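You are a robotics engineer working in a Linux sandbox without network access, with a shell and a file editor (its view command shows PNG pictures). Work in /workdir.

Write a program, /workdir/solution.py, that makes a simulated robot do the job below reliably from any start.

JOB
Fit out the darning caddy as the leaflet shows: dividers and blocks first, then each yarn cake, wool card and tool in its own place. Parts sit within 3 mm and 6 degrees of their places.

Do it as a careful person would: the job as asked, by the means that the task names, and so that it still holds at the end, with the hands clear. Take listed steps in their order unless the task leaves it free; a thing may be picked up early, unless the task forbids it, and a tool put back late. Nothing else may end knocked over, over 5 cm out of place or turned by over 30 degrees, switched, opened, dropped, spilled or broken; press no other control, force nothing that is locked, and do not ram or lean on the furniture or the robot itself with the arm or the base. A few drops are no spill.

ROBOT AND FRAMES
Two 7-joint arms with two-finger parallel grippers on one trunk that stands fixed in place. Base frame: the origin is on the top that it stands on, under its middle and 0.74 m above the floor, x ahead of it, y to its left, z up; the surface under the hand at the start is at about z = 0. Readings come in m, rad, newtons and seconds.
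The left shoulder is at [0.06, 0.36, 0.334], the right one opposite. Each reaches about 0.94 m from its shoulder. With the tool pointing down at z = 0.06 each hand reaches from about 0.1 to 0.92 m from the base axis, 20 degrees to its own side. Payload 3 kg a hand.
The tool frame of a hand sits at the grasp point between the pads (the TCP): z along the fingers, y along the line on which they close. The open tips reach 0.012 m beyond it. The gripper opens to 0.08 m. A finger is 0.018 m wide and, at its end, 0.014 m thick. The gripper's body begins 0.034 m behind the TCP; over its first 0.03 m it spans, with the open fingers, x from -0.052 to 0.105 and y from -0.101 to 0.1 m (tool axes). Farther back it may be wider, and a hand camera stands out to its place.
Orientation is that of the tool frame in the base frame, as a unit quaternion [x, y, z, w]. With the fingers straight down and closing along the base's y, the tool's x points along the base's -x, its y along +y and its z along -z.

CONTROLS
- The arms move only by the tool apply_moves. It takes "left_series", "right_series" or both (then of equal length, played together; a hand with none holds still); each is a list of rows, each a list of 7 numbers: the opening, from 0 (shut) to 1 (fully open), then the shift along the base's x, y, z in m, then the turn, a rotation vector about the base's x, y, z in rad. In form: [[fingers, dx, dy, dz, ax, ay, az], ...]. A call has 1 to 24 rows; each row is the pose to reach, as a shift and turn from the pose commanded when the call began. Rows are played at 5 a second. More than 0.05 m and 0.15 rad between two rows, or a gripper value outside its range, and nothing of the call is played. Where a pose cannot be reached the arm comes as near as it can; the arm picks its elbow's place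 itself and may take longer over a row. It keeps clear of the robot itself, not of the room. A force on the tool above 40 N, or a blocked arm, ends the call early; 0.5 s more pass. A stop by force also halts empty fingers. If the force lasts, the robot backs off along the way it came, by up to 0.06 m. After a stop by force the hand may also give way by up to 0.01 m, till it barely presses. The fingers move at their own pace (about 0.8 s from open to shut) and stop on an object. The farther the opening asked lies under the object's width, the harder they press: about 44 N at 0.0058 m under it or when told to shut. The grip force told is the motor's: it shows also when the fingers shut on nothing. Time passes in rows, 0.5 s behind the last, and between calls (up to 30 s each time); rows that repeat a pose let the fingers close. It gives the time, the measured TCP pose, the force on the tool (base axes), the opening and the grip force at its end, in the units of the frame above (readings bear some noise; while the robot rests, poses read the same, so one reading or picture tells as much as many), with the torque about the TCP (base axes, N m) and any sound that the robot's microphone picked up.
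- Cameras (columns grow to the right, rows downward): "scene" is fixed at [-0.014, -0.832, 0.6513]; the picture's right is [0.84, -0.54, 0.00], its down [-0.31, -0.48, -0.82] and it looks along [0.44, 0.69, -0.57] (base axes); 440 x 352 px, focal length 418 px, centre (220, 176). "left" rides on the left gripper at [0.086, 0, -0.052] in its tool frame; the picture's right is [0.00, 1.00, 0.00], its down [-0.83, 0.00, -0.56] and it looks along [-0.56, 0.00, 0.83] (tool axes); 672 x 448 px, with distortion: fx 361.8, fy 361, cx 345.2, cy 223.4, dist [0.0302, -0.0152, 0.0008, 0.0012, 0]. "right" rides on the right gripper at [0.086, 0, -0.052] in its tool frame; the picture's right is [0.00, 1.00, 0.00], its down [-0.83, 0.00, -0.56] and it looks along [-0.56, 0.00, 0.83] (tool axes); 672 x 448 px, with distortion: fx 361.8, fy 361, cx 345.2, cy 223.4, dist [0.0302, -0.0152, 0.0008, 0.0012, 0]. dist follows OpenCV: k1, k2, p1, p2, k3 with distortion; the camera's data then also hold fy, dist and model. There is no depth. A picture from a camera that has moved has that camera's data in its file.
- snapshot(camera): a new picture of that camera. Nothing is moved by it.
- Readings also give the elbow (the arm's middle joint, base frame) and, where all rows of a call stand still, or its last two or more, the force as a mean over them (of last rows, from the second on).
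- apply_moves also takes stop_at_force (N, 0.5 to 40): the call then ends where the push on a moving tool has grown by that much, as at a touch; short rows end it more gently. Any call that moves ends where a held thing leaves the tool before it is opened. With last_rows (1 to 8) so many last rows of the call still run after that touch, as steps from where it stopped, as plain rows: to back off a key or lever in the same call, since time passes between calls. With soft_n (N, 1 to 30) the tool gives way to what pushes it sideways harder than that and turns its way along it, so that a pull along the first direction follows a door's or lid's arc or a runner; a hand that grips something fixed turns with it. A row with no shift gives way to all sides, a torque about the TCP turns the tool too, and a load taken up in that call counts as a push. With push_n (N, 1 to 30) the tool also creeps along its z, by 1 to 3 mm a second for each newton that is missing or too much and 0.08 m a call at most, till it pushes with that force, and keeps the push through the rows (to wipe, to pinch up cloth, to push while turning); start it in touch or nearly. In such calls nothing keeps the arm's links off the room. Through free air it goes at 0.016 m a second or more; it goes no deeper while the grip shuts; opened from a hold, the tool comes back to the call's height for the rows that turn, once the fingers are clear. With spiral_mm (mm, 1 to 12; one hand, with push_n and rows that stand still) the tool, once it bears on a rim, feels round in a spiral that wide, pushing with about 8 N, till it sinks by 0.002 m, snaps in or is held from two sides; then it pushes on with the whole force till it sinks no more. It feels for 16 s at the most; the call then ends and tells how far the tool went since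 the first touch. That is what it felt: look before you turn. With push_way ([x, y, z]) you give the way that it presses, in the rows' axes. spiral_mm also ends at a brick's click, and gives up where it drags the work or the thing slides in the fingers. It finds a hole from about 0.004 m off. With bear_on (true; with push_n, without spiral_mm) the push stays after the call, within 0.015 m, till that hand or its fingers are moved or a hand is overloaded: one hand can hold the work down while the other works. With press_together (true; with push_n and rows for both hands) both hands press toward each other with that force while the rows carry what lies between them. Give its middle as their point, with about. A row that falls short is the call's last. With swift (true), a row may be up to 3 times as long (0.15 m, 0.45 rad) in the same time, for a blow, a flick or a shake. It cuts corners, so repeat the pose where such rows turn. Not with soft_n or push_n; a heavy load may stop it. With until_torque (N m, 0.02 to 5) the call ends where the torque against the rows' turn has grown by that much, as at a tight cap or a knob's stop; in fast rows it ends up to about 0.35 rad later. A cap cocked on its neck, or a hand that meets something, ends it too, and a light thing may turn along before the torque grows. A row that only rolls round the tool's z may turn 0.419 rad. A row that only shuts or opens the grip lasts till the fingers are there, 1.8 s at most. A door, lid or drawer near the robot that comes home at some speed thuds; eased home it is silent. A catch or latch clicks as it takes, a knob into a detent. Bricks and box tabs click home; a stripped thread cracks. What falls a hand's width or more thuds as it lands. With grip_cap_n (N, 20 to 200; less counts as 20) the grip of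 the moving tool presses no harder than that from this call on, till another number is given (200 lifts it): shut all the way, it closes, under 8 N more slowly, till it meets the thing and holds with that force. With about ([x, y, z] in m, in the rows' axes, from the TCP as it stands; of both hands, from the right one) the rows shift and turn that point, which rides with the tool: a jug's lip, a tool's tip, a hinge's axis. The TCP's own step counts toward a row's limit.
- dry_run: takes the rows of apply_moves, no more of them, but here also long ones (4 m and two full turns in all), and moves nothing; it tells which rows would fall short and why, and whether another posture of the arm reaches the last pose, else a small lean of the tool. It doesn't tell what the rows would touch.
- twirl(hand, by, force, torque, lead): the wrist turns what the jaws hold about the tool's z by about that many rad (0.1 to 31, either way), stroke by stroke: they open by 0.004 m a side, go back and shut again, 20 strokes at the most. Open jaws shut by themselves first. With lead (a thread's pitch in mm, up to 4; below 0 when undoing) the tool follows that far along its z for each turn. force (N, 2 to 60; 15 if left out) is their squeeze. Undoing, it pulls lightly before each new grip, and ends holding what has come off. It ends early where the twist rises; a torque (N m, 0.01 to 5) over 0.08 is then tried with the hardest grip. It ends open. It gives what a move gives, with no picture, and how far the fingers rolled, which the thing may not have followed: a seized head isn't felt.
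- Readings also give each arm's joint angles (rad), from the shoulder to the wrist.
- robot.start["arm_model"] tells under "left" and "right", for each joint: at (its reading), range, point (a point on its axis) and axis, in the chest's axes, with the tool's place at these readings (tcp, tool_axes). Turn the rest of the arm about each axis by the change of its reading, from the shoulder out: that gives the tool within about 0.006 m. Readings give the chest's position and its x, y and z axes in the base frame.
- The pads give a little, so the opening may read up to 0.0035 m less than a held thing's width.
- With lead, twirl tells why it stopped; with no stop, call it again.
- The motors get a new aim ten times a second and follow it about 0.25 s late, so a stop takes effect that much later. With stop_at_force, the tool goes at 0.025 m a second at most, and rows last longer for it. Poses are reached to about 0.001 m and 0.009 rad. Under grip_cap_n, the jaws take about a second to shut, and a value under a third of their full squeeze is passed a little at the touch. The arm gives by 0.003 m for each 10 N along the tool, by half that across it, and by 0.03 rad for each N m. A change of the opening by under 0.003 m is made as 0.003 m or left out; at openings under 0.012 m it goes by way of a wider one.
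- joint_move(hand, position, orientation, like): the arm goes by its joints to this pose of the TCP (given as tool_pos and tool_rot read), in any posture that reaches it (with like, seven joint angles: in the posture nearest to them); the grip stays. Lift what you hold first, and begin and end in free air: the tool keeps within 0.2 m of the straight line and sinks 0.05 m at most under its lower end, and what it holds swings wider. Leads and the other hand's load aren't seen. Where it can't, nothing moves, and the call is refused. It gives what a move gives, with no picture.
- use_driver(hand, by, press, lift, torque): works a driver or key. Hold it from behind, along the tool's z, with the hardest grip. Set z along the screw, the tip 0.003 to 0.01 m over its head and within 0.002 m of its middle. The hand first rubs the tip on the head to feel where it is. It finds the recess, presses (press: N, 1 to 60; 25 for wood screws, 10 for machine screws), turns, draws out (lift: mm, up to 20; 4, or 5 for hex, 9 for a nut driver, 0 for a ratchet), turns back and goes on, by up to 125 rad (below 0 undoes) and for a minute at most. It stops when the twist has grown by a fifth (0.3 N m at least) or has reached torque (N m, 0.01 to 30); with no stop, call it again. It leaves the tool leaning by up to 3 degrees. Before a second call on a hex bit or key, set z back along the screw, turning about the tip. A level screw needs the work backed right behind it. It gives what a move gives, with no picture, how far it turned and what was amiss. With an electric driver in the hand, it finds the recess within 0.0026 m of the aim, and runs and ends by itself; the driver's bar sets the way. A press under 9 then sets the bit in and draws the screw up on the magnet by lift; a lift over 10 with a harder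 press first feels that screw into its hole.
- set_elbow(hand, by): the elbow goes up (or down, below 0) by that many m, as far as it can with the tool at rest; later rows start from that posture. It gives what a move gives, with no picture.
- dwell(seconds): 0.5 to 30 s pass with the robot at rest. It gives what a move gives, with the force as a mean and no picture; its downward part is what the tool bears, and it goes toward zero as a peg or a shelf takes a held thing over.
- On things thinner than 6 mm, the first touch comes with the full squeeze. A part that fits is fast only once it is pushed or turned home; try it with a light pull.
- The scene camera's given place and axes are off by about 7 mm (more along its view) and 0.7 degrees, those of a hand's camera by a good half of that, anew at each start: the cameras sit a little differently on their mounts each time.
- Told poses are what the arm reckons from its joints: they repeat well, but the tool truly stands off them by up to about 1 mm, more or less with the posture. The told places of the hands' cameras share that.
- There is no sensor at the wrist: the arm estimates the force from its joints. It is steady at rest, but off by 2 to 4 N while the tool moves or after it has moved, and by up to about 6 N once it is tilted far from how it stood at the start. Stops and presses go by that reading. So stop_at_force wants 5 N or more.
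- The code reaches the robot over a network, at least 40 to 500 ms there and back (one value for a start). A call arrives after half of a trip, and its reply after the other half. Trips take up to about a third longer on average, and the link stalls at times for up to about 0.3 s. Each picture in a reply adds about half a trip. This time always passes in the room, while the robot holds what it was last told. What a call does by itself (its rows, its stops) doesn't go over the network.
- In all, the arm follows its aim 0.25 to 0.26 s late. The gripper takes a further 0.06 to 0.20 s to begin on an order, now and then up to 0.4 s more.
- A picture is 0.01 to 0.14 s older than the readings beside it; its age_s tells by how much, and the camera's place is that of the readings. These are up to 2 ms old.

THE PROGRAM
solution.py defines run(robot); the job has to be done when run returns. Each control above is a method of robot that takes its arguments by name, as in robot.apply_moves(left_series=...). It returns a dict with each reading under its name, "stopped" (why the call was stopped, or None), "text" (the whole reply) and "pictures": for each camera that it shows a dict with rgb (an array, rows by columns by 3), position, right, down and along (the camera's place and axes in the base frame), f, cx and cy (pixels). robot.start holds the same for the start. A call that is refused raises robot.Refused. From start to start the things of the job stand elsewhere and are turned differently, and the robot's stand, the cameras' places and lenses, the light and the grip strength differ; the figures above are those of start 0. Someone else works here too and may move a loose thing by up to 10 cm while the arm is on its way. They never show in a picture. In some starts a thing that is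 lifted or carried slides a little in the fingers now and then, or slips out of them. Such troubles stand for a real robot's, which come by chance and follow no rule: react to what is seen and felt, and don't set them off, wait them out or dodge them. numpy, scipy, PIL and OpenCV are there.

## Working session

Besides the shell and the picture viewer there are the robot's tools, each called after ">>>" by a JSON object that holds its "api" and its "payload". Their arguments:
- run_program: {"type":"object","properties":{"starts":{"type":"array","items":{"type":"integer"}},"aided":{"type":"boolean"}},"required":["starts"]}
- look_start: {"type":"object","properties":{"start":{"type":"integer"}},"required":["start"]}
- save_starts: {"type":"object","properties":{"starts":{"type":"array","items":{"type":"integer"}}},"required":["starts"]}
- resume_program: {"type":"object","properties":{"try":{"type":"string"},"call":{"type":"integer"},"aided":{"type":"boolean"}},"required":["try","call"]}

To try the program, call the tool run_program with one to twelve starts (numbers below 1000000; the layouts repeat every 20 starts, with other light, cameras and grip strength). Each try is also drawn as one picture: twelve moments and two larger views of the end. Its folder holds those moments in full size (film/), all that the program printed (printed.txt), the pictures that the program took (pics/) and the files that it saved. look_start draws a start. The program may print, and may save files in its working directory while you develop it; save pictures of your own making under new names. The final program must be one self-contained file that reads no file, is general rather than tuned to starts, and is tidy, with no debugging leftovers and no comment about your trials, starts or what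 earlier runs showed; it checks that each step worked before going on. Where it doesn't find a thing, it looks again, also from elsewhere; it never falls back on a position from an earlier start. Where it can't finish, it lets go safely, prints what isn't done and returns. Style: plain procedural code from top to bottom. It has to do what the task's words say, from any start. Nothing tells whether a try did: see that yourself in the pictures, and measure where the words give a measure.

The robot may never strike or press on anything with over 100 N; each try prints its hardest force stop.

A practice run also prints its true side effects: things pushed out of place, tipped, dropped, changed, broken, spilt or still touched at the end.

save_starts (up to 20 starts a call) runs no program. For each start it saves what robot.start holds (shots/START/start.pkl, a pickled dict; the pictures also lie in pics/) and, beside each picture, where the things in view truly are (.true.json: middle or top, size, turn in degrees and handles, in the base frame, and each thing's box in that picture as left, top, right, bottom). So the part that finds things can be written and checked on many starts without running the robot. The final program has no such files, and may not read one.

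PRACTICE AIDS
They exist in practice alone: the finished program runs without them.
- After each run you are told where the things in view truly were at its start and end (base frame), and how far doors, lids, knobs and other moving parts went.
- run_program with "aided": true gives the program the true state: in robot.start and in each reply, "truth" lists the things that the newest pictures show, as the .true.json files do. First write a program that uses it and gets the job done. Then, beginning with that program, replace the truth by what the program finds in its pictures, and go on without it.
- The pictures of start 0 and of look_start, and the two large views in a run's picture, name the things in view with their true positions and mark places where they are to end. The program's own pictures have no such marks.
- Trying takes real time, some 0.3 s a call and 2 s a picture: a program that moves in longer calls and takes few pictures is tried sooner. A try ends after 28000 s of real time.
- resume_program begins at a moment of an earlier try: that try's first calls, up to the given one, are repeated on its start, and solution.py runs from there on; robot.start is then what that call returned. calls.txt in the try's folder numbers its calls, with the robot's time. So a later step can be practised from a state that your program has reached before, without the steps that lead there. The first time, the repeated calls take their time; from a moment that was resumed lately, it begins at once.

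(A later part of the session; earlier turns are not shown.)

View /workdir/runs/051_start245/film.png

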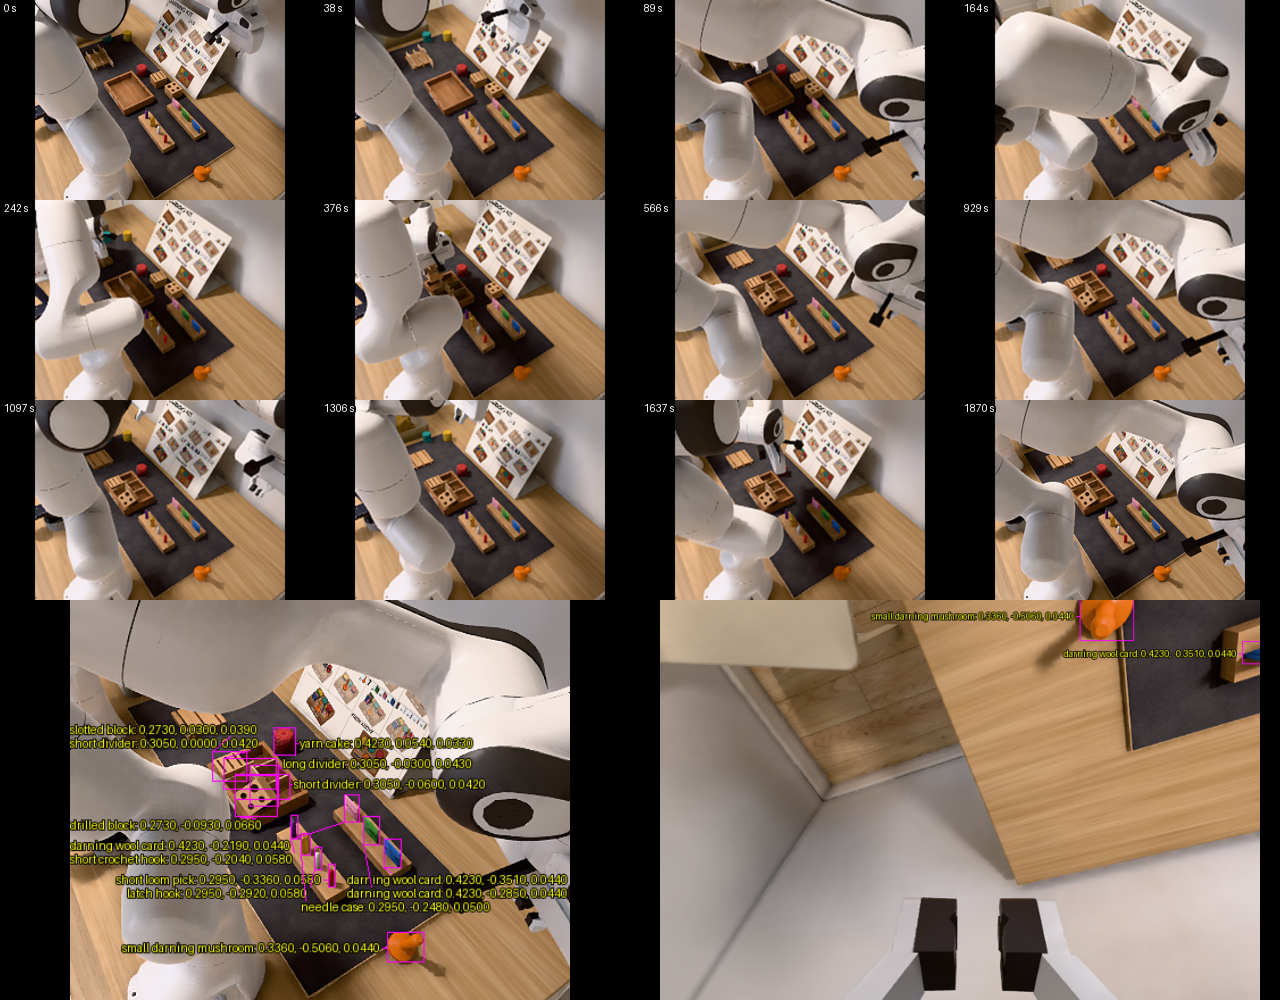

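```bash
cd /workdir && sed -n 330,760p solution.py
```

```text
    frame[:3, :3] = Rotation.from_matrix(axes).as_matrix()
    return frame


def make_view(side, picture):
    """A picture freed of its distortion, with its camera and the hands that may be in its way."""
    lens = np.array([[picture["f"], 0, picture["cx"]], [0, picture["fy"], picture["cy"]], [0, 0, 1]])
    rgb = picture["rgb"].astype(np.float32)
    maps = cv2.initUndistortRectifyMap(lens, np.array(picture["dist"]), None, lens, rgb.shape[1::-1],
                                       cv2.CV_32FC1)
    rgb = cv2.remap(rgb, *maps, cv2.INTER_CUBIC, borderMode=cv2.BORDER_REPLICATE)
    told = told_camera(picture)
    own = hand_solids(told @ inverse(HANDS[side]["mount"]), HANDS[side]["opening"], 1.5, "fingers")
    others = [solid for other, hand in HANDS.items() if other != side
              for solid in hand_solids(hand["tool"], hand["opening"], 1.5)]
    return {"side": side, "rgb": cv2.GaussianBlur(np.clip(rgb, 0, 255), (0, 0), 0.7), "lens": lens,
            "told": told, "error": np.eye(4), "hands": own + others, "colours": {}}


def camera_of(view):
    return view["told"] @ HANDS[view["side"]]["fix"] @ view["error"]


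def project(view, points):
    """Pixels and depths of points."""
    local = carry(inverse(camera_of(view)), points) @ view["lens"].T
    depth = np.maximum(local[..., 2], 1)
    return local[..., :2] / depth[..., None], depth


def framed(view, pixels, margin=5):
    return np.all((pixels > margin) & (pixels < np.array(view["rgb"].shape[1::-1]) - margin), axis=-1)


def sample(image, pixels, method=cv2.INTER_LINEAR):
    return cv2.remap(image, pixels.astype(np.float32), None, method, borderMode=cv2.BORDER_REPLICATE)


def ramp(values, low, high):
    return np.clip((values - low) / (high - low), 0, 1)


def colour_map(view, colour):
    """How well each pixel agrees with a colour, from 0 to 1."""
    if colour not in view["colours"]:
        balanced = cv2.GaussianBlur(view["rgb"], (0, 0), 0.6) * HANDS[view["side"]]["gains"] / 255
        hue, saturation, value = cv2.split(cv2.cvtColor(balanced.astype(np.float32), cv2.COLOR_RGB2HSV))
        if colour == "dark":
            result = ramp(saturation * value, 0.12, 0.07) * ramp(value, 0.6, 0.45)
        elif colour == "white":
            result = (ramp(saturation + 0.35 * value, 0.64, 0.5)
                      * (0.6 * ramp(value, 0.12, 0.24) + 0.4 * ramp(value, 0.3, 0.55)))
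        else:
            middle, stray, least, most, chroma = HUES[colour]
            result = (ramp(np.abs(wrapped(hue - middle)), 1.3 * stray, 0.7 * stray)
                      * ramp(saturation, least - 0.06, least + 0.06) * ramp(saturation, most + 0.06, most - 0.06)
                      * ramp(saturation * value, 0.7 * chroma, 1.2 * chroma))
        if f"shaded {colour}" in HUES:
            result = np.maximum(result, colour_map(view, f"shaded {colour}"))
        view["colours"][colour] = np.rint(255 * result).astype(np.uint8)
    return view["colours"][colour] / np.float32(255)


# ---------------------------------------------------------------- what hides what

def solids_of(name, frame=None):
    frame = WORLD[name] if frame is None else frame
    return [(frame @ pose(middle), half, is_round) for middle, half, is_round in shape_of(name)["solids"]]


def hull_of(name):
    """The box round a thing, as a solid."""
    return WORLD[name] @ pose(shape_of(name)["middle"]), shape_of(name)["half"], False


def hand_solids(tool, opening, margin=0.0, part="all"):
    boxes = hand_boxes(opening)[-6 if part == "fingers" else 0:]
    return [(tool @ pose(corners.mean(axis=0)), np.ptp(corners, axis=0) / 2 + margin, False)
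            for corners in boxes]


def crossings(eye, points, solid):
    """How far along the way from the eye to each point the solid begins and ends, from 0 to 1."""
    frame, half, is_round = solid
    start = (eye - frame[:3, 3]) @ frame[:3, :3]
    run = (points - eye) @ frame[:3, :3] + 1e-9
    first, second = (-half - start) / run, (half - start) / run
    near, far = np.minimum(first, second).max(axis=1), np.maximum(first, second).min(axis=1)
    if is_round:
        square = np.sum(run[:, :2] ** 2, axis=1)
        closest = -(run[:, :2] @ start[:2]) / square
        chord = np.sqrt(np.maximum(closest ** 2 - (start[:2] @ start[:2] - half[0] ** 2) / square, 0))
        near, far = np.maximum(near, closest - chord), np.minimum(far, closest + chord)
    return np.maximum(near, 0), far


def in_sight(eye, points, name, hands):
    """Which points of a thing neither its own parts, nor other things, nor the hands hide."""
    clear = np.ones(len(points), bool)
    if len(points) == 0:
        return clear
    distance = length(points - eye)
    axis = unit(points.mean(axis=0) - eye)
    cone = np.arccos(np.clip(unit(points - eye) @ axis, -1, 1).min())
    solids = [(solid, other == name) for other in WORLD for solid in solids_of(other)]
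    for solid, own in solids + [(solid, False) for solid in hands]:
        toward, size = solid[0][:3, 3] - eye, length(solid[1])
        if np.radians(angle_between(toward, axis)) - np.arcsin(min(1, size / length(toward))) < cone:
            near, far = crossings(eye, points, solid)
            blocked = (np.minimum(far, 1) - near) * distance > (0.2 if own else 1.0)
            clear &= ~(blocked & ((far < 1 - 0.5 / distance) | (not own)))
    return clear


# ---------------------------------------------------------------- fitting shapes to edges

def seen_edges(view, name):
    """The edge samples of a thing that a view should show, or None."""
    frame, edges = WORLD[name], shape_of(name)["edges"]
    eye = camera_of(view)[:3, 3]
    sight = carry(inverse(frame), eye) - edges[:, :3]
    facing = np.einsum("nij,nj->ni", edges[:, 6:12].reshape(-1, 2, 3), unit(sight))
    widths = np.where(facing > 0, edges[:, 12:14] * facing * view["lens"][0, 0] / length(sight)[:, None], 99)
    widths = widths.min(axis=1)
    outline = (facing[:, 0] > 0) != (facing[:, 1] > 0)
    crease = (facing > 0).all(axis=1) & (edges[:, 14] == 0) & (widths > 2.5)
    points = carry(frame, edges[:, :3])
    pixels, depth = project(view, points)
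    steep = np.abs(np.sum(unit(sight) * edges[:, 3:6], axis=1)) < 0.97
    keep = np.flatnonzero((outline | crease) & steep & framed(view, pixels) & (depth > 40))
    keep = keep[in_sight(eye, points[keep], name, view["hands"])]
    if len(keep) < 4:
        return None
    edges, points, pixels, depth = edges[keep], points[keep], pixels[keep], depth[keep]
    along = unit(project(view, points + 0.1 * edges[:, 3:6] @ frame[:3, :3].T)[0] - pixels)
    across = along[:, ::-1] * (-1, 1)
    lens = view["lens"] @ camera_of(view)[:3, :3].T
    pull = (across @ lens[:2] - np.sum(across * pixels, axis=1)[:, None] * lens[2]) / depth[:, None]
    outward = (edges[:, 6:9] + edges[:, 9:12]) @ frame[:3, :3].T
    sign = np.where(np.sum(pull * outward, axis=1) < 0, -1, 1)[:, None]
    blurred = outline[keep] & (edges[:, 14] == 0) & (widths[keep] > 0.6) & (widths[keep] < 2.5)
    return {"points": points, "pixels": pixels, "along": along, "across": sign * across, "pull": sign * pull,
            "outline": outline[keep], "weight": np.where(blurred, 0.3, 1.0)}


def edge_profiles(view, name, seen, reach):
    """Offsets across the edges in pixels, the contrast there, and how well the colours fit an edge."""
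    offsets = np.arange(-reach - 2, reach + 2.25, 0.5)
    line = seen["pixels"][:, None] + offsets[:, None] * seen["across"][:, None]
    rgb = np.mean([sample(view["rgb"], line + shift * seen["along"][:, None], cv2.INTER_CUBIC)
                   for shift in (-1.2, 0, 1.2)], axis=0)
    contrast = length(rgb[:, 5:-3] - rgb[:, 3:-5])
    agrees = sample(colour_map(view, COLOUR[name]), line)
    inside, outside = agrees[:, :-8], agrees[:, 8:]
    if COLOUR[name] == "wood":
        fits = 0.3 + 0.7 * np.where(seen["outline"][:, None], inside, np.maximum(inside, outside))
    else:
        fits = np.where(seen["outline"][:, None], 0.15 + 0.85 * ramp(inside - outside, 0, 0.6),
                        0.5 * np.minimum(inside, outside))
    return offsets[4:-4], contrast, fits


def edge_evidence(contrast, fits):
    """High only on the crests of the contrast."""
    crest = contrast / (ndimage.maximum_filter1d(contrast, 7, axis=1) + 0.5)
    return fits * crest ** 2 * contrast ** 2 / (contrast ** 2 + 25)


def edge_offsets(view, name, seen, reach):
    """Where the picture shows each edge, and how far that can be trusted."""
    offsets, contrast, fits = edge_profiles(view, name, seen, reach)
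    before, at, after = contrast[:, :-2], contrast[:, 1:-1], contrast[:, 2:]
    merit = ((at >= before) & (at > after)) * np.sqrt(at) * fits[:, 1:-1]
    best = np.arange(len(at)), np.argmax(merit * np.exp(-1.4 * (offsets[1:-1] / reach) ** 2), axis=1)
    shift = 0.25 * (before - after)[best] / np.minimum((before - 2 * at + after)[best], -1e-6)
    trust = (merit[best] > 0) * ramp(at[best], 2.5, 14) * fits[:, 1:-1][best] * seen["weight"]
    return offsets[1:-1][best[1]] + np.clip(shift, -0.3, 0.3), trust


def leverage(seen, frame):
    """How many pixels each edge moves for each mm and degree that it moves in a frame."""
    moment = np.cross(seen["points"] - frame[:3, 3], seen["pull"]) * np.pi / 180
    return np.hstack([seen["pull"] @ frame[:3, :3], moment @ frame[:3, :3]])


def carrier_of(part):
    """The caddy, block or stand in which a part sits, if any."""
    if part in PLACED:
        return SEAT[part][0]
    if part in WORLD and not holder_of(part) and WORLD[part][2, 2] > 0.97:
        return next((home for home in homes_of(part) if distances(WORLD[part][None, :3, 3], solids_of(home)) < 0), None)
    return None


def with_riders(name):
    """A thing and all that sits in it."""
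    carries = name not in SEAT or "block" in name
    return [name] + [rider for part in SEAT if carries and carrier_of(part) == name for rider in with_riders(part)]


def frame_of(name):
    """The frame in which a thing's play is given: the tool's if it is held, else level at its middle."""
    if holder_of(name):
        return HANDS[holder_of(name)]["tool"]
    return pose(middle_of(name)) @ spun(bearing(WORLD[name][:3, 0]))


def nudge(name, frame, change):
    motion = frame @ pose(change[:3], change[3:]) @ inverse(frame)
    for rider in with_riders(name):
        WORLD[rider] = motion @ WORLD[rider]


def rough_fit(views, name, play):
    """Breed poses within the play from those that match best, and keep the very best."""
    frame, total, play = frame_of(name), np.zeros(6), np.array(play, float)
    for share in (1, 0.3):
        tables = []
        for view, rider in itertools.product(views, with_riders(name)):
            seen = seen_edges(view, rider)
            if seen:
                seen = {key: value[::1 + len(value) // 200] for key, value in seen.items()}
                levers = leverage(seen, frame)
                spread = np.sqrt(np.mean(np.sum((levers * play * share) ** 2, axis=1)))
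                reach = int(np.clip(3.5 * spread, 4, 70))
                evidence = edge_evidence(*edge_profiles(view, rider, seen, reach)[1:]) * seen["weight"][:, None]
                evidence = ndimage.gaussian_filter1d(evidence, max(1, spread / 3), axis=1)
                evidence[:, [0, -1]] = 0
                tables.append((levers, reach, evidence))
        if not tables:
            return
        best = np.zeros((1, 6))
        for _ in range(9):
            jumps = RANDOM.normal(size=(250, 6)) * (RANDOM.random((250, 6)) < 0.45)
            jumps *= play * share * RANDOM.choice((0.15, 0.4, 1, 1.5), (250, 1))
            trials = np.vstack([best, RANDOM.choice(best, 250) + jumps])
            merit = sum(evidence[np.arange(len(evidence)),
                                 np.clip(2 * (trials @ levers.T + reach) + 0.5, 0, 4 * reach).astype(int)].sum(axis=1)
                        for levers, reach, evidence in tables)
            merit = merit * np.exp(-0.02 * np.sum(((total + trials) / play) ** 2, axis=1))
            best = trials[np.argsort(-merit)[:15]]
        nudge(name, frame, best[0])
        total += best[0]


def fit(views, plays, exact=("left", "right"), reaches=(4, 3, 2, 2), calibrate=False):
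    """Fit the poses of things, each within its play, and the small errors of the views together.

    The views of the sides named as exact stay as they are. Calibrating also fits the cameras' mounts.
    """
    views_play = (0.4, 0.4, 0.4, 0.07, 0.07, 0.07) if calibrate else (1, 1, 1, 0.15, 0.15, 0.15)
    sigmas = {**plays, **{index: views_play for index, view in enumerate(views) if view["side"] not in exact},
              **{view["side"]: (4, 4, 4, 0.5, 0.5, 0.5) for view in views if calibrate}}
    columns = {key: slice(6 * index, 6 * index + 6) for index, key in enumerate(sigmas)}
    stiffness = 6 / np.concatenate(list(sigmas.values())) ** 2
    frames = {name: frame_of(name) for name in plays}
    names = dict.fromkeys(rider for name in plays for rider in with_riders(name))
    total = np.zeros(len(stiffness))
    for key in columns.keys() - plays.keys():
        error = HANDS[key]["fix"] if key in HANDS else views[key]["error"]
        total[columns[key]] = *error[:3, 3], *turn_of(error)
    riders = {name: with_riders(name) for name in plays}
    for reach in reaches:
        rows, offsets, trusts = [np.zeros((0, len(total)))], [[]], [[]]
        for (index, view), name in itertools.product(enumerate(views), names):
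            seen = seen_edges(view, name)
            if seen:
                row = np.zeros((len(seen["points"]), len(total)))
                for key in columns.keys() & {index, view["side"]}:
                    row[:, columns[key]] = -leverage(seen, camera_of(view))
                for key in plays:
                    if name in riders[key]:
                        row[:, columns[key]] = leverage(seen, frames[key])
                offset, trust = edge_offsets(view, name, seen, reach)
                rows, offsets, trusts = rows + [row], offsets + [offset], trusts + [trust]
        rows, offsets, trusts = np.vstack(rows), np.concatenate(offsets), np.concatenate(trusts)
        change = np.zeros(len(total))
        for tolerance in np.geomspace(reach / 2, max(0.45, reach / 7), 6):
            weighted = rows.T * (trusts / (1 + ((offsets - rows @ change) / tolerance) ** 2))
            change = np.linalg.solve(weighted @ rows + np.diag(stiffness), weighted @ offsets - stiffness * total)
        total += change
        for key, span in columns.items():
            step = pose(*change[span].reshape(2, 3))
            if key in plays:
                nudge(key, frames[key], change[span])
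            elif key in HANDS:
                HANDS[key]["fix"] = HANDS[key]["fix"] @ step
            else:
                views[key]["error"] = views[key]["error"] @ step


def blame_view(view, name, known):
    """Put down to the view how a thing seems to have moved, and go back to what was known of the world."""
    camera = camera_of(view)
    view["error"] = view["error"] @ inverse(camera) @ known[name] @ inverse(WORLD[name]) @ camera
    WORLD.update(known)


def seen_skin(view, name):
    """The pixels at which a view should show the surface of a thing."""
    skin = shape_of(name)["skin"]
    skin = skin[::1 + len(skin) // 500]
    eye, points = camera_of(view)[:3, 3], carry(WORLD[name], skin[:, :3])
    pixels, depth = project(view, points)
    facing = np.sum(unit(eye - points) * (skin[:, 3:] @ WORLD[name][:3, :3].T), axis=1) > 0.3
    keep = np.flatnonzero(facing & framed(view, pixels) & (depth > 40))
    return pixels[keep[in_sight(eye, points[keep], name, view["hands"])]]


def balance_colours(views, side):
    """Take out a camera's colour cast, going by the paper of the leaflet."""
    views = [view for view in views if view["side"] == side]
    colours = np.vstack([np.zeros((0, 3))] + [sample(view["rgb"], pixels[None])[0] for view in views
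                                              for pixels in [seen_skin(view, "leaflet")] if len(pixels)])
    colours = colours[(colours.max(axis=1) < 250) & (colours.min(axis=1) > 0.65 * colours.max(axis=1) + 10)]
    if len(colours) > 15:
        HANDS[side]["gains"] = 1 / np.median(colours / colours.mean(axis=1, keepdims=True), axis=0)
    for view in views:
        view["colours"].clear()


def support(views, name):
    """How well the views bear out a thing in its pose, from 0 to 1."""
    edges, skin = [np.zeros(8)], [np.zeros(2)]
    for view in views:
        seen, pixels = seen_edges(view, name), seen_skin(view, name)
        if seen and len(pixels):
            evidence = edge_evidence(*edge_profiles(view, name, seen, 3)[1:])[:, 4:9].max(axis=1)
            edges.append(evidence if COLOUR[name] == "wood" else evidence[seen["outline"]])
            skin.append(sample(colour_map(view, COLOUR[name]), pixels[None])[0])
    return np.concatenate(edges).mean() * min(1, 1.3 * np.concatenate(skin).mean())


# ---------------------------------------------------------------- searching

CELL = 3.0      # mm for each pixel of the maps that are searched
SURE = 0.25     # the support from which a thing counts as seen


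def edge_field(view):
    """Edge strength with twice the edge's direction in the base frame as its phase, and where it counts."""
    if "field" not in view:
        slope = cv2.Sobel(view["rgb"], -1, 1, 0, scale=0.125) + 1j * cv2.Sobel(view["rgb"], -1, 0, 1, scale=0.125)
        field = np.sum(slope ** 2, axis=2)
        camera = camera_of(view)
        field = np.conj(field) * np.exp(2j * np.radians(bearing(camera[:3, 0]))) / (np.abs(field) + 60)
        free = np.ones(field.shape, np.float32)
        for frame, half, _ in view["hands"]:
            pixels, depth = project(view, carry(frame, half * lattice(*[(-1, 1)] * 3)))
            if depth.min() > 10:
                cv2.fillConvexPoly(free, cv2.convexHull(pixels.astype(np.int32)), 0)
        field = cv2.GaussianBlur(np.dstack([field.real, field.imag]).astype(np.float32), (0, 0), 2)
        view["field"] = np.dstack([field * free[..., None], free])
    return view["field"]


def level_map(views, colour, corner, size, height):
    """Edges and colour that the views show, on average, in a level plane."""
    total = np.zeros((*size, 4), np.float32)
    plane = np.array([[0, CELL, corner[0]], [CELL, 0, corner[1]], [0, 0, height], [0, 0, 1]])
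    for view in views:
        field = edge_field(view)
        image = np.dstack([field, colour_map(view, colour) * field[..., 2]])
        total += cv2.warpPerspective(image, view["lens"] @ inverse(camera_of(view))[:3] @ plane,
                                     tuple(size[::-1]), flags=cv2.INTER_LINEAR | cv2.WARP_INVERSE_MAP)
    total /= np.maximum(total[..., 2:3], 1)
    return [np.ascontiguousarray(total[..., index]) for index in (0, 1, 3)]


def likely_poses(views, name, rests, middle, span, count):
    """The poses near a point in which a thing, resting in one of the given ways, matches best."""
    shape = shape_of(name)
    rim = int(length(shape["half"]) / CELL) + 4
    inner = (2 * np.asarray(span) / CELL).astype(int) + 1
    corner, levels = np.asarray(middle)[:2] - span, {}

    def window(point):
        level = round(point[2] / 4)
        if level not in levels:
            levels[level] = level_map(views, COLOUR[name], corner - rim * CELL, inner + 2 * rim, 4 * level)
        x, y = np.rint(point[:2] / CELL).astype(int) + rim
        return [image[x:x + inner[0], y:y + inner[1]] for image in levels[level]]

    best, chosen = np.full(inner, -1.0), np.zeros(inner, int)
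    for index, rest in enumerate(rests):
        edges, skin = shape["edges"], shape["skin"]
        rises = edges[:, 6:12].reshape(-1, 2, 3) @ rest[2, :3]
        edges = edges[(rises.max(axis=1) > 0.05) & ((rises.min(axis=1) < 0.05) | (edges[:, 14] == 0))
                      & (carry(rest, edges[:, :3])[:, 2] < 130)]
        skin = skin[(skin[:, 3:] @ rest[2, :3] > -0.1) & (carry(rest, skin[:, :3])[:, 2] < 130)]
        edges, skin = (rows[RANDOM.permutation(len(rows))[:most]] for rows, most in ((edges, 140), (skin, 50)))
        lines, fill = np.zeros(inner, np.float32), np.zeros(inner, np.float32)
        for point, along in zip(carry(rest, edges[:, :3]), edges[:, 3:6] @ rest[:3, :3].T):
            real, imaginary, _ = window(point)
            lines -= np.float32(along[0] ** 2 - along[1] ** 2) * real + np.float32(2 * along[0] * along[1]) * imaginary
        for point in carry(rest, skin[:, :3]):
            fill += window(point)[2]
        merit = (lines / max(len(edges), 1) + 0.03) * fill / len(skin)
        if COLOUR[name] != "wood":
            radius = length(carry(rest, shape["cloud"])[:, :2]).max() + 2 * CELL
            ring = [window(carry(rest, shape["middle"]) + radius * heading(angle))[2] for angle in range(0, 360, 30)]
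            merit += 0.3 * (fill / len(skin) - np.mean(ring, axis=0))
        chosen[merit > best] = index
        best = np.maximum(best, merit)
    peaks = np.argwhere((best == ndimage.maximum_filter(best, 7)) & (best > max(0.02, 0.3 * best.max())))
    peaks = peaks[np.argsort(-best[tuple(peaks.T)])]
    poses = (pose((*(corner + CELL * peak), 0)) @ rests[chosen[tuple(peak)]] for peak in peaks)
    return list(itertools.islice((frame for frame in poses if plausible(name, frame)), count))


def plausible(name, frame):
    """Whether a thing can rest in a pose.

    It does not float, and lies neither behind the leaflet nor in another thing, but for its foot in a slot or
    hole. A tool cannot stand free.
    """
    shape, props = shape_of(name), []
    if name in SEAT and part_gap(name, frame) > 11:
        return False
    if name in SEAT and "leaflet" in WORLD:
        points = carry(inverse(WORLD["leaflet"]) @ frame, shape["cloud"][::5])
        if np.mean(within(points, [box((0, 323), 210, (-300, -4))])) > 0.05:
            return False
    if homes_of(name) and frame[2, 2] > 0.9:
        props = [prop for prop in (*homes_of(name), SEAT[name][0]) if prop in WORLD and prop != "caddy"]
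        solids = [solid for prop in props for solid in solids_of(prop)]
        if KIND[name] in ROUND and distances(frame[None, :3, 3], solids)[0] > 3:
            return False
        asides = [carry(inverse(WORLD[home]), frame[:3, 3]) for home in homes_of(name) if home != "rack"]
        if any(5 < abs(x) < 30 and abs(y) < 96 and z < 20 for x, y, z in asides):
            return False
```

```bash
cd /workdir && sed -n 760,1200p solution.py
```

```text
            return False
    core = np.maximum(shape["half"] - 6, 0)
    points = carry(frame, np.clip(shape["cloud"][::5], shape["middle"] - core, shape["middle"] + core))
    rooms = [solids_of(other) if name in SEAT else [hull_of(other)]
             for other in WORLD if other not in (name, "board", *props)]
    return name == "board" or not any(np.mean(distances(points, solids) < 0) > 0.2 for solids in rooms)


def distances(points, solids):
    """From each point to the nearest of the solids; below 0 inside."""
    result = np.full(points.shape[:-1], 1e3)
    for frame, half, is_round in solids:
        local = np.abs((points - frame[:3, 3]) @ frame[:3, :3])
        if is_round:
            local[..., 0], local[..., 1] = length(local[..., :2]), 0
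        beyond = local - half
        result = np.minimum(result, length(np.maximum(beyond, 0)) + np.minimum(beyond.max(axis=-1), 0))
    return result


def part_gap(name, frame):
    """The least distance from a part in this pose to anything else."""
    points = shape_of(name)["cloud"]
    points = carry(frame, points[::1 + len(points) // 500])
    solids = [solid for other in WORLD if other != name for solid in solids_of(other)
              if length(solid[0][:2, 3] - frame[:2, 3]) < length(solid[1]) + 130]
    return min(distances(points, solids).min(), points[:, 2].min())


def resting(name, tilts, floors, yaws=None):
    """The poses over the origin in which a thing lies on a floor, tipped by one of the tilts."""
    shape, rests = shape_of(name), []
    for tilt, floor in itertools.product(tilts, floors):
        tipped = pose(turn=tilt) @ pose(-shape["middle"])
        tipped = raised(tipped, floor - carry(tipped, shape["cloud"])[:, 2].min())
        step = np.clip(300 / length(carry(tipped, shape["cloud"])[:, :2]).max(), 3, 15)
        if KIND[name] in ROUND and not any(tilt):
            turns = [0]
        else:
            turns = np.arange(0, 360, step) if any(tilt) else np.arange(-90, 90, step)
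        rests += [spun(yaw) @ tipped for yaw in (turns if yaws is None else yaws)]
    return rests


def edge_keys(view, names):
    """The edge samples that a view should show of things, each as its pixel and its direction."""
    keys = [np.zeros((0, 4))]
    for seen in filter(None, (seen_edges(view, name) for name in names)):
        x, y = seen["along"].T
        keys.append(np.column_stack([seen["pixels"], 6 * (x * x - y * y), 12 * x * y]))
    return np.vstack(keys)


def claims_against(views, name):
    """The edges in each view that belong to other things, without those of the stand in which a part may sit."""
    rivals = [other for other in WORLD if COLOUR[other] == COLOUR[name] or other in ("board", "basket", "leaflet")]
    return {home: [spatial.KDTree(edge_keys(view, [other for other in rivals if other != home])) for view in views]
            for home in (None, *homes_of(name))}


def novelty(views, name, claims):
    """1 for a thing with edges of its own, 0 for one that borrows those which other things have claimed."""
    trees = claims[carrier_of(name)] if claims else []
    own = [tree.query(edge_keys(view, [name]))[0] > 3.5 for view, tree in zip(views, trees)]
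    return ramp(np.mean(np.concatenate([[True], *own])), 0.4, 0.75)


def refine(views, name, play):
    rough_fit(views, name, play)
    fit(views, {name: play})
    return support(views, name)


def polish(views, name, play):
    """Refine a pose again and again while its support grows; gives that support."""
    score, gain = support(views, name) * plausible(name, WORLD[name]), 1
    while gain > 0.015:
        known = dict(WORLD)
        gain = refine(views, name, play) * plausible(name, WORLD[name]) - score
        if gain < 0:
            WORLD.update(known)
        score += max(gain, 0)
    return score


def best_of(views, name, frames, play, claims=None):
    """Refine each of the poses, polish the few best, and keep the very best; gives its support."""
    for method, count in ((refine, 3), (polish, 1)):
        results = []
        for frame in frames:
            WORLD[name] = frame
            score = method(views, name, play) * plausible(name, WORLD[name]) * novelty(views, name, claims)
            results.append((score, WORLD[name]))
        results.sort(key=lambda result: -result[0])
        frames = [frame for score, frame in results[:count] if score >= 0.7 * results[0][0]]
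    score, WORLD[name] = results[0]
    return score


def lookalikes(name):
    """The poses in which a cake or a block has nearly the outline that it has now."""
    if KIND[name] == "cake":
        turns = np.outer((0, 90, 180, 270), UP)
    else:
        turns = Rotation.create_group("O").as_rotvec(degrees=True) @ WORLD[name][:3, :3].T
    return [turned(WORLD[name], turn, middle_of(name)) for turn in turns]


def locate(views, name, families, middle, span, play, least):
    """Search round a point for a thing that rests in one of the families of poses.

    Gives its support; if that is under the least asked for, it gives 0 and the world model stays as it was.
    """
    before = {rider: WORLD.pop(rider) for rider in with_riders(name) if rider in WORLD}
    placed, PLACED[:] = PLACED[:], [part for part in PLACED if part not in before]
    count = 3 if name in SEAT else 8
    frames = [frame for rests in families for frame in likely_poses(views, name, rests, middle, span, count)]
    frames += [before[name]] if name in before and name in SEAT else []
    claims = claims_against(views, name)
    score = best_of(views, name, frames, play, claims) if frames else 0
    if score and KIND[name] in ("slotted block", "drilled block", "cake"):
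        score = best_of(views, name, lookalikes(name), np.multiply(play, 0.6), claims)
    found, PLACED[:] = WORLD.pop(name, None), placed
    WORLD.update(before)
    if score < least:
        return 0
    if name == "caddy" and name in before and found[:3, 0] @ before[name][:3, 0] < 0:
        found = found @ spun(180)
    WORLD.update({rider: found @ inverse(before[name]) @ frame for rider, frame in before.items()})
    WORLD[name] = found
    return score


# ---------------------------------------------------------------- driving the arms

SHOULDERS = {"left": np.array([60.0, 360, 334]), "right": np.array([60.0, -360, 334])}
OUTWARD = {"left": 1, "right": -1}
OTHER = {"left": "right", "right": "left"}
FULL_OPENING = 80.0
WRIST_ROOM = 65.0
SHOULDER_RADIUS = 75.0
WALL_GAP = 22.0      # from the leaflet's top edge to the wall; only a hand may go into that
PARKED_JOINTS = [-0.4, -0.5, -0.35, 2.5, -0.2, 1.1, -0.3]
DOWN = pose(turn=(0, 180, 0))


def tool_pose(point, yaw, pitch=0):
    """Fingers down; at yaw 0 the camera is on the robot's side, and a pitch makes it look more steeply."""
    return pose(point) @ spun(yaw) @ pose(turn=(0, pitch, 0)) @ DOWN


def note(reply):
    """Take over the readings of a reply; what a hand holds moves with it."""
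    for side, hand in HANDS.items():
        hand["tool"] = pose(1000 * np.array(reply[f"{side}_tool_pos"]))
        hand["tool"][:3, :3] = Rotation.from_quat(reply[f"{side}_tool_rot"]).as_matrix()
        hand["opening"] = 1000 * reply[f"{side}_opening"]
        hand["joints"] = reply[f"{side}_joint angles"]
        hand["elbow"] = 1000 * np.array(reply[f"{side}_elbow"])
        if hand["holds"]:
            WORLD[hand["holds"]] = hand["tool"] @ hand["grasp"]
    return reply


def check_loads():
    for hand in HANDS.values():
        if hand["holds"] and hand["opening"] < 0.4 * hand["width"]:
            name, hand["holds"] = hand["holds"], None
            raise RuntimeError(f"the {name} slipped out of the fingers")


def rows_for(side, poses):
    """Poses as rows of a call. Each turn carries on from the one before, also past half a circle."""
    aim, fingers = HANDS[side]["aim"], HANDS[side]["fingers"] / FULL_OPENING
    rows, last = [], np.zeros(3)
    for frame in poses:
        turn = turn_of(frame @ inverse(aim))
        last = min(turn, turn - 360 * unit(turn), key=lambda option: length(option - last))
        rows.append([float(value) for value in (fingers, *(frame[:3, 3] - aim[:3, 3]) / 1000, *np.radians(last))])
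    return rows


def play(robot, side, poses, **options):
    """Lead a hand through poses; tells whether it got through, without a touch and within its reach."""
    hand, through = HANDS[side], True
    for first in range(0, len(poses), 22):
        batch = poses[first:first + 22]
        reply = note(robot.apply_moves(**{f"{side}_series": rows_for(side, batch)}, **options))
        through = not reply["stopped"] and "out of reach" not in reply["text"]
        hand["aim"] = batch[-1] if through else hand["tool"]
        check_loads()
        if reply["stopped"] and "stop_at_force" not in options:
            rest(robot)
            raise RuntimeError(f"the {side} hand was stopped: {reply['stopped']}")
        if not through:
            break
    return through


def straight(start, goal, step):
    """The poses on the straight way to a goal, so many mm apart."""
    shift, turn = goal[:3, 3] - start[:3, 3], turn_of(goal @ inverse(start))
    count = int(max(length(shift) / step, length(turn) / min(7, step))) + 1
    return [pose(share * shift) @ turned(start, share * turn, start[:3, 3])
            for share in np.arange(1, count + 1) / count]


def glide(robot, side, goal, step, **options):
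    return play(robot, side, straight(HANDS[side]["aim"], goal, step), **options)


def rest(robot, seconds=1.0):
    note(robot.dwell(seconds=seconds))
    check_loads()


def set_fingers(robot, side, opening, **options):
    HANDS[side]["fingers"] = float(np.clip(opening, 0, FULL_OPENING))
    play(robot, side, [HANDS[side]["aim"]] * 2, **options)


def shift_hand(robot, side, motion):
    """Make a small, exact move. The joints stick, so the hand hops up and comes down to its new aim."""
    aim = motion @ HANDS[side]["aim"]
    hop = [pose(share * np.array([1.5, 1.5, 5])) @ turned(aim, share * UP, aim[:3, 3])
           for share in (1, 0.6, 0.3, 0.1, 0)]
    play(robot, side, straight(HANDS[side]["aim"], hop[0], 20) + hop)
    rest(robot, 0.6)


def take_view(robot, side):
    """A new view. A camera that has stayed where it was keeps the error that has been found for it."""
    view, last = make_view(side, robot.snapshot(camera=side)["pictures"][side]), HANDS[side].get("view")
    if last and np.allclose(view["told"], last["told"], rtol=0, atol=(0.003, 0.003, 0.003, 0.5)):
        view["error"] = last["error"]
    HANDS[side]["view"] = view
    return view


# ---------------------------------------------------------------- keeping clear

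def polar(side, tool):
    """A tool pose as the shoulder has it: reach, direction, height, twist of the wrist, and two leans."""
    offset, upright = tool[:3, 3] - SHOULDERS[side], tool @ inverse(DOWN)
    quaternion = Rotation.from_matrix(upright[:3, :3]).as_quat()
    yaw = 2 * np.degrees(np.arctan2(quaternion[2], quaternion[3]))
    twist = wrapped(yaw - bearing(offset) + 45 * OUTWARD[side])
    return np.array([length(offset[:2]), bearing(offset), tool[2, 3], twist, *turn_of(spun(-yaw) @ upright)[:2]])


def from_polar(side, values):
    reach, direction, height, twist, *lean = values
    point = SHOULDERS[side] * (1, 1, 0) + reach * heading(direction) + height * UP
    return pose(point) @ spun(twist + direction - 45 * OUTWARD[side]) @ pose(turn=(*lean, 0)) @ DOWN


def wrist_of(side, tool):
    """The wrist lies behind the hand and off its axis, on the side that faces the shoulder's foot."""
    flange = tool[:3, 3] - 207 * tool[:3, 2]
    back = (SHOULDERS[side] - flange) * (1, 1, 0)
    return flange + 88 * unit(back - (back @ tool[:3, 2]) * tool[:3, 2])


def strain(side, tool):
    """0 for a pose that comes easily to an arm, 1 for one at the end of its range."""
    arm = wrist_of(side, tool) - SHOULDERS[side]
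    bend = angle_between(tool[:3, 2], unit(arm) - 0.6 * UP)
    return max(0, (290 - length(arm[:2])) / 90, (length(arm) - 640) / 65,
               (abs(polar(side, tool)[3]) - 110) / 45, (bend - 95) / 30)


def reachable(robot, side, poses):
    """Ask the robot whether the arm can follow these poses."""
    picks = np.unique(np.linspace(0, len(poses) - 1, 24).round().astype(int))
    reply = robot.dry_run(**{f"{side}_series": rows_for(side, [poses[index] for index in picks])})
    return f"{side} hand would fall short" not in reply


def world_cloud(without=()):
    """Points on all things, and on the sides of the prop under the leaflet."""
    clouds = [carry(frame, shape_of(name)["cloud"]) for name, frame in WORLD.items() if name not in ("board", *without)]
    if "leaflet" in WORLD:
        rims = carry(WORLD["leaflet"], lattice(range(0, 323, 8), (-210, 210), [0]))
        clouds += [rims * (1, 1, share) for share in np.linspace(0, 1, 25)]
    return np.vstack([np.zeros((0, 3))] + clouds)


def wall():
    """How far ahead the arms may go: to the leaflet's top edge, which stands near the wall."""
    return carry(WORLD["leaflet"], (323, 0, 0))[0] if "leaflet" in WORLD else 715.0


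def floor_under(points):
    if "board" not in WORLD:
        return np.full(points.shape[:-1], BOARD_TOP)
    local = carry(inverse(WORLD["board"]), points)[..., :2]
    return BOARD_TOP * np.all(np.abs(local) < SHAPES["board"]["half"][:2] + 3, axis=-1)


def hand_corners(tool, opening):
    return carry(tool, np.array(hand_boxes(opening))[:, lattice(*[(0, 1)] * 3).astype(int), (0, 1, 2)])


def hand_gap(tool, opening, cloud, most=20):
    """The least distance from a hand to the table, the wall and a cloud of points, up to a limit."""
    corners = hand_corners(tool, opening)
    gap = min(most, np.min(corners[..., 2] - floor_under(corners)), wall() + WALL_GAP - corners[..., 0].max())
    spans = np.stack([corners.min(axis=1) - most, corners.max(axis=1) + most], axis=1)
    cloud = cloud[within(cloud, [(spans.min(axis=(0, 1)), spans.max(axis=(0, 1)))])]
    for (low, high), span in zip(hand_boxes(opening), spans):
        near = carry(inverse(tool), cloud[within(cloud, [span])])
        beyond = np.maximum(low - near, near - high)
        gap = np.min(length(np.maximum(beyond, 0)) + np.minimum(beyond.max(axis=1), 0), initial=gap)
    return gap


def wrist_balls(side, tool):
    """Centres of balls that cover the wrist joint and the forearm's end."""
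    wrist = wrist_of(side, tool)
    return wrist + np.outer((-75, 0, 75), unit(np.cross(tool[:3, 2], wrist - tool[:3, 3])))


def wrist_is_clear(side, tool, cloud):
    balls = wrist_balls(side, tool)
    near = cloud[within(cloud, [(balls.min(axis=0) - WRIST_ROOM, balls.max(axis=0) + WRIST_ROOM)])]
    gaps = [*length(near[:, None] - balls).ravel(), *(balls[:, 2] - BOARD_TOP), *(wall() - balls[:, 0]),
            *(length((balls - SHOULDERS[OTHER[side]])[:, :2]) - SHOULDER_RADIUS)]
    return min(gaps) > WRIST_ROOM


def is_free(side, tool, cloud):
    return hand_gap(tool, FULL_OPENING, cloud) > 15 and wrist_is_clear(side, tool, cloud)


def arm_balls(side, tool, elbow=None):
    """Centres of balls, 45 mm in radius, that cover a hand and its forearm."""
    wrist = wrist_of(side, tool)
    elbow = (wrist + SHOULDERS[side]) / 2 + 220 * UP if elbow is None else elbow
    hand = [(0, y, z) for y in (-70, -25, 25, 70) for z in (-75, -15 - abs(y) / 2)]
    hand += [(70, 0, -60), *[(x, y, z) for x in (-20, 20) for y in (-20, 20) for z in (-130, -185, -240)]]
    forearm = np.linspace(wrist, elbow, 8)[:, None] + 22 * lattice((-1, 1), (-1, 1), (0,))
    return np.vstack([carry(tool, hand), forearm.reshape(-1, 3)])


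def arms_gap(side, tool):
    other = HANDS[OTHER[side]]
    return length(arm_balls(side, tool)[:, None] - arm_balls(OTHER[side], other["tool"], other["elbow"])).min() - 90


def route(side, goal):
    """The lowest way that keeps hand and load clear of things: up, round the shoulder, and down."""
    hand = HANDS[side]
    start, cloud = hand["aim"], world_cloud([hand["holds"]])
    first, last = polar(side, start), polar(side, goal)
    change = np.abs(last - first)
    count = int(max(length(np.array([change[0], change[2], np.radians(change[1]) * max(first[0], last[0])])) / 35,
                    (change[1] + change[3] + length(change[4:])) / 7)) + 1
    opening = max(hand["opening"], hand["fingers"])

    def clear(tool):
        back = pose((-20, 0, 0)) if foremost(tool) > wall() - 20 else np.eye(4)
        return (hand_gap(back @ tool, opening, cloud) > 14 and wrist_is_clear(side, back @ tool, cloud)
                and not (hand["holds"] and part_gap(hand["holds"], tool @ hand["grasp"]) < 18))

    def foremost(tool):
        return max(hand_corners(tool, opening)[..., 0].max(), wrist_balls(side, tool)[:, 0].max() + WRIST_ROOM)

    values = np.linspace(first, last, count + 1)
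    for row in values[1:-1]:
        while foremost(from_polar(side, row)) > wall() - 15:
            row[0] -= 5
    hanging = carry(hand["grasp"], shape_of(hand["holds"])["cloud"])[:, 2].max() if hand["holds"] else 12
    height = max(min(first[2], last[2]), 320 * ("leaflet" not in WORLD), (100 + hanging) * (count > 2))
    for index in range(count + 1):
        while height < 440 and not clear(raised(from_polar(side, values[index]), max(0, height - values[index, 2]))):
            height += 8
    values[:, 2] = np.maximum(values[:, 2], height)
    stops = [from_polar(side, row) for row in values]
    across = [step for pair in zip(stops, stops[1:]) for step in straight(*pair, 45)]
    return straight(start, stops[0], 25) + across + straight(stops[-1], goal, 25)


def parking(side):
    return tool_pose((340, 640 * OUTWARD[side], 350), 20 * OUTWARD[side])


def is_wound(side):
    """Whether the first and third joints have turned far against each other, which cuts down the arm's reach."""
    return not -2 < HANDS[side]["joints"][0] - HANDS[side]["joints"][2] < 2.6


def park(robot, side):
    """Take a hand out of the way, and unwind its arm there."""
    goal = parking(side)
    if not play(robot, side, route(side, goal)):
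        raise RuntimeError(f"the {side} hand cannot get out of the way")
    if abs(HANDS[side]["joints"][0] - PARKED_JOINTS[0]) > 0.4:
        note(robot.joint_move(hand=side, position=(goal[:3, 3] / 1000).tolist(), like=PARKED_JOINTS,
                              orientation=Rotation.from_matrix(goal[:3, :3]).as_quat().tolist()))
        check_loads()


def is_crowded(side, way):
    return min(arms_gap(side, tool) for tool in way) < min(25, arms_gap(side, way[0]) - 3)


def park_both(robot):
    for side in sorted(HANDS, key=lambda side: is_crowded(side, route(side, parking(side)))):
        park(robot, side)


def make_way(robot, side, way):
    """Park the other hand if it stands too near to the way that a hand is to take."""
    other = OTHER[side]
    if is_crowded(side, way):
        if is_crowded(other, route(other, parking(other))):
            park_both(robot)
        else:
            park(robot, other)


def travel(robot, side, goal):
    """Bring a hand to a pose in free air."""
    make_way(robot, side, route(side, goal))
    if not play(robot, side, route(side, goal)):
        park_both(robot)
        if not play(robot, side, route(side, goal)):
            raise RuntimeError(f"the {side} hand cannot get to where it is needed")


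def viewpoints(side, point, distance, pitches):
    """Tool poses from which a hand's camera has a point in the free part of its picture."""
    for yaw, pitch in itertools.product(range(0, 360, 15), pitches):
        tool = tool_pose((0, 0, 0), yaw, pitch)
        camera = tool @ HANDS[side]["mount"]
        yield pose(point - carry(camera, (0, -0.08 * distance, distance))) @ tool


def look_from(robot, side, tool):
    travel(robot, side, tool)
    rest(robot)
```

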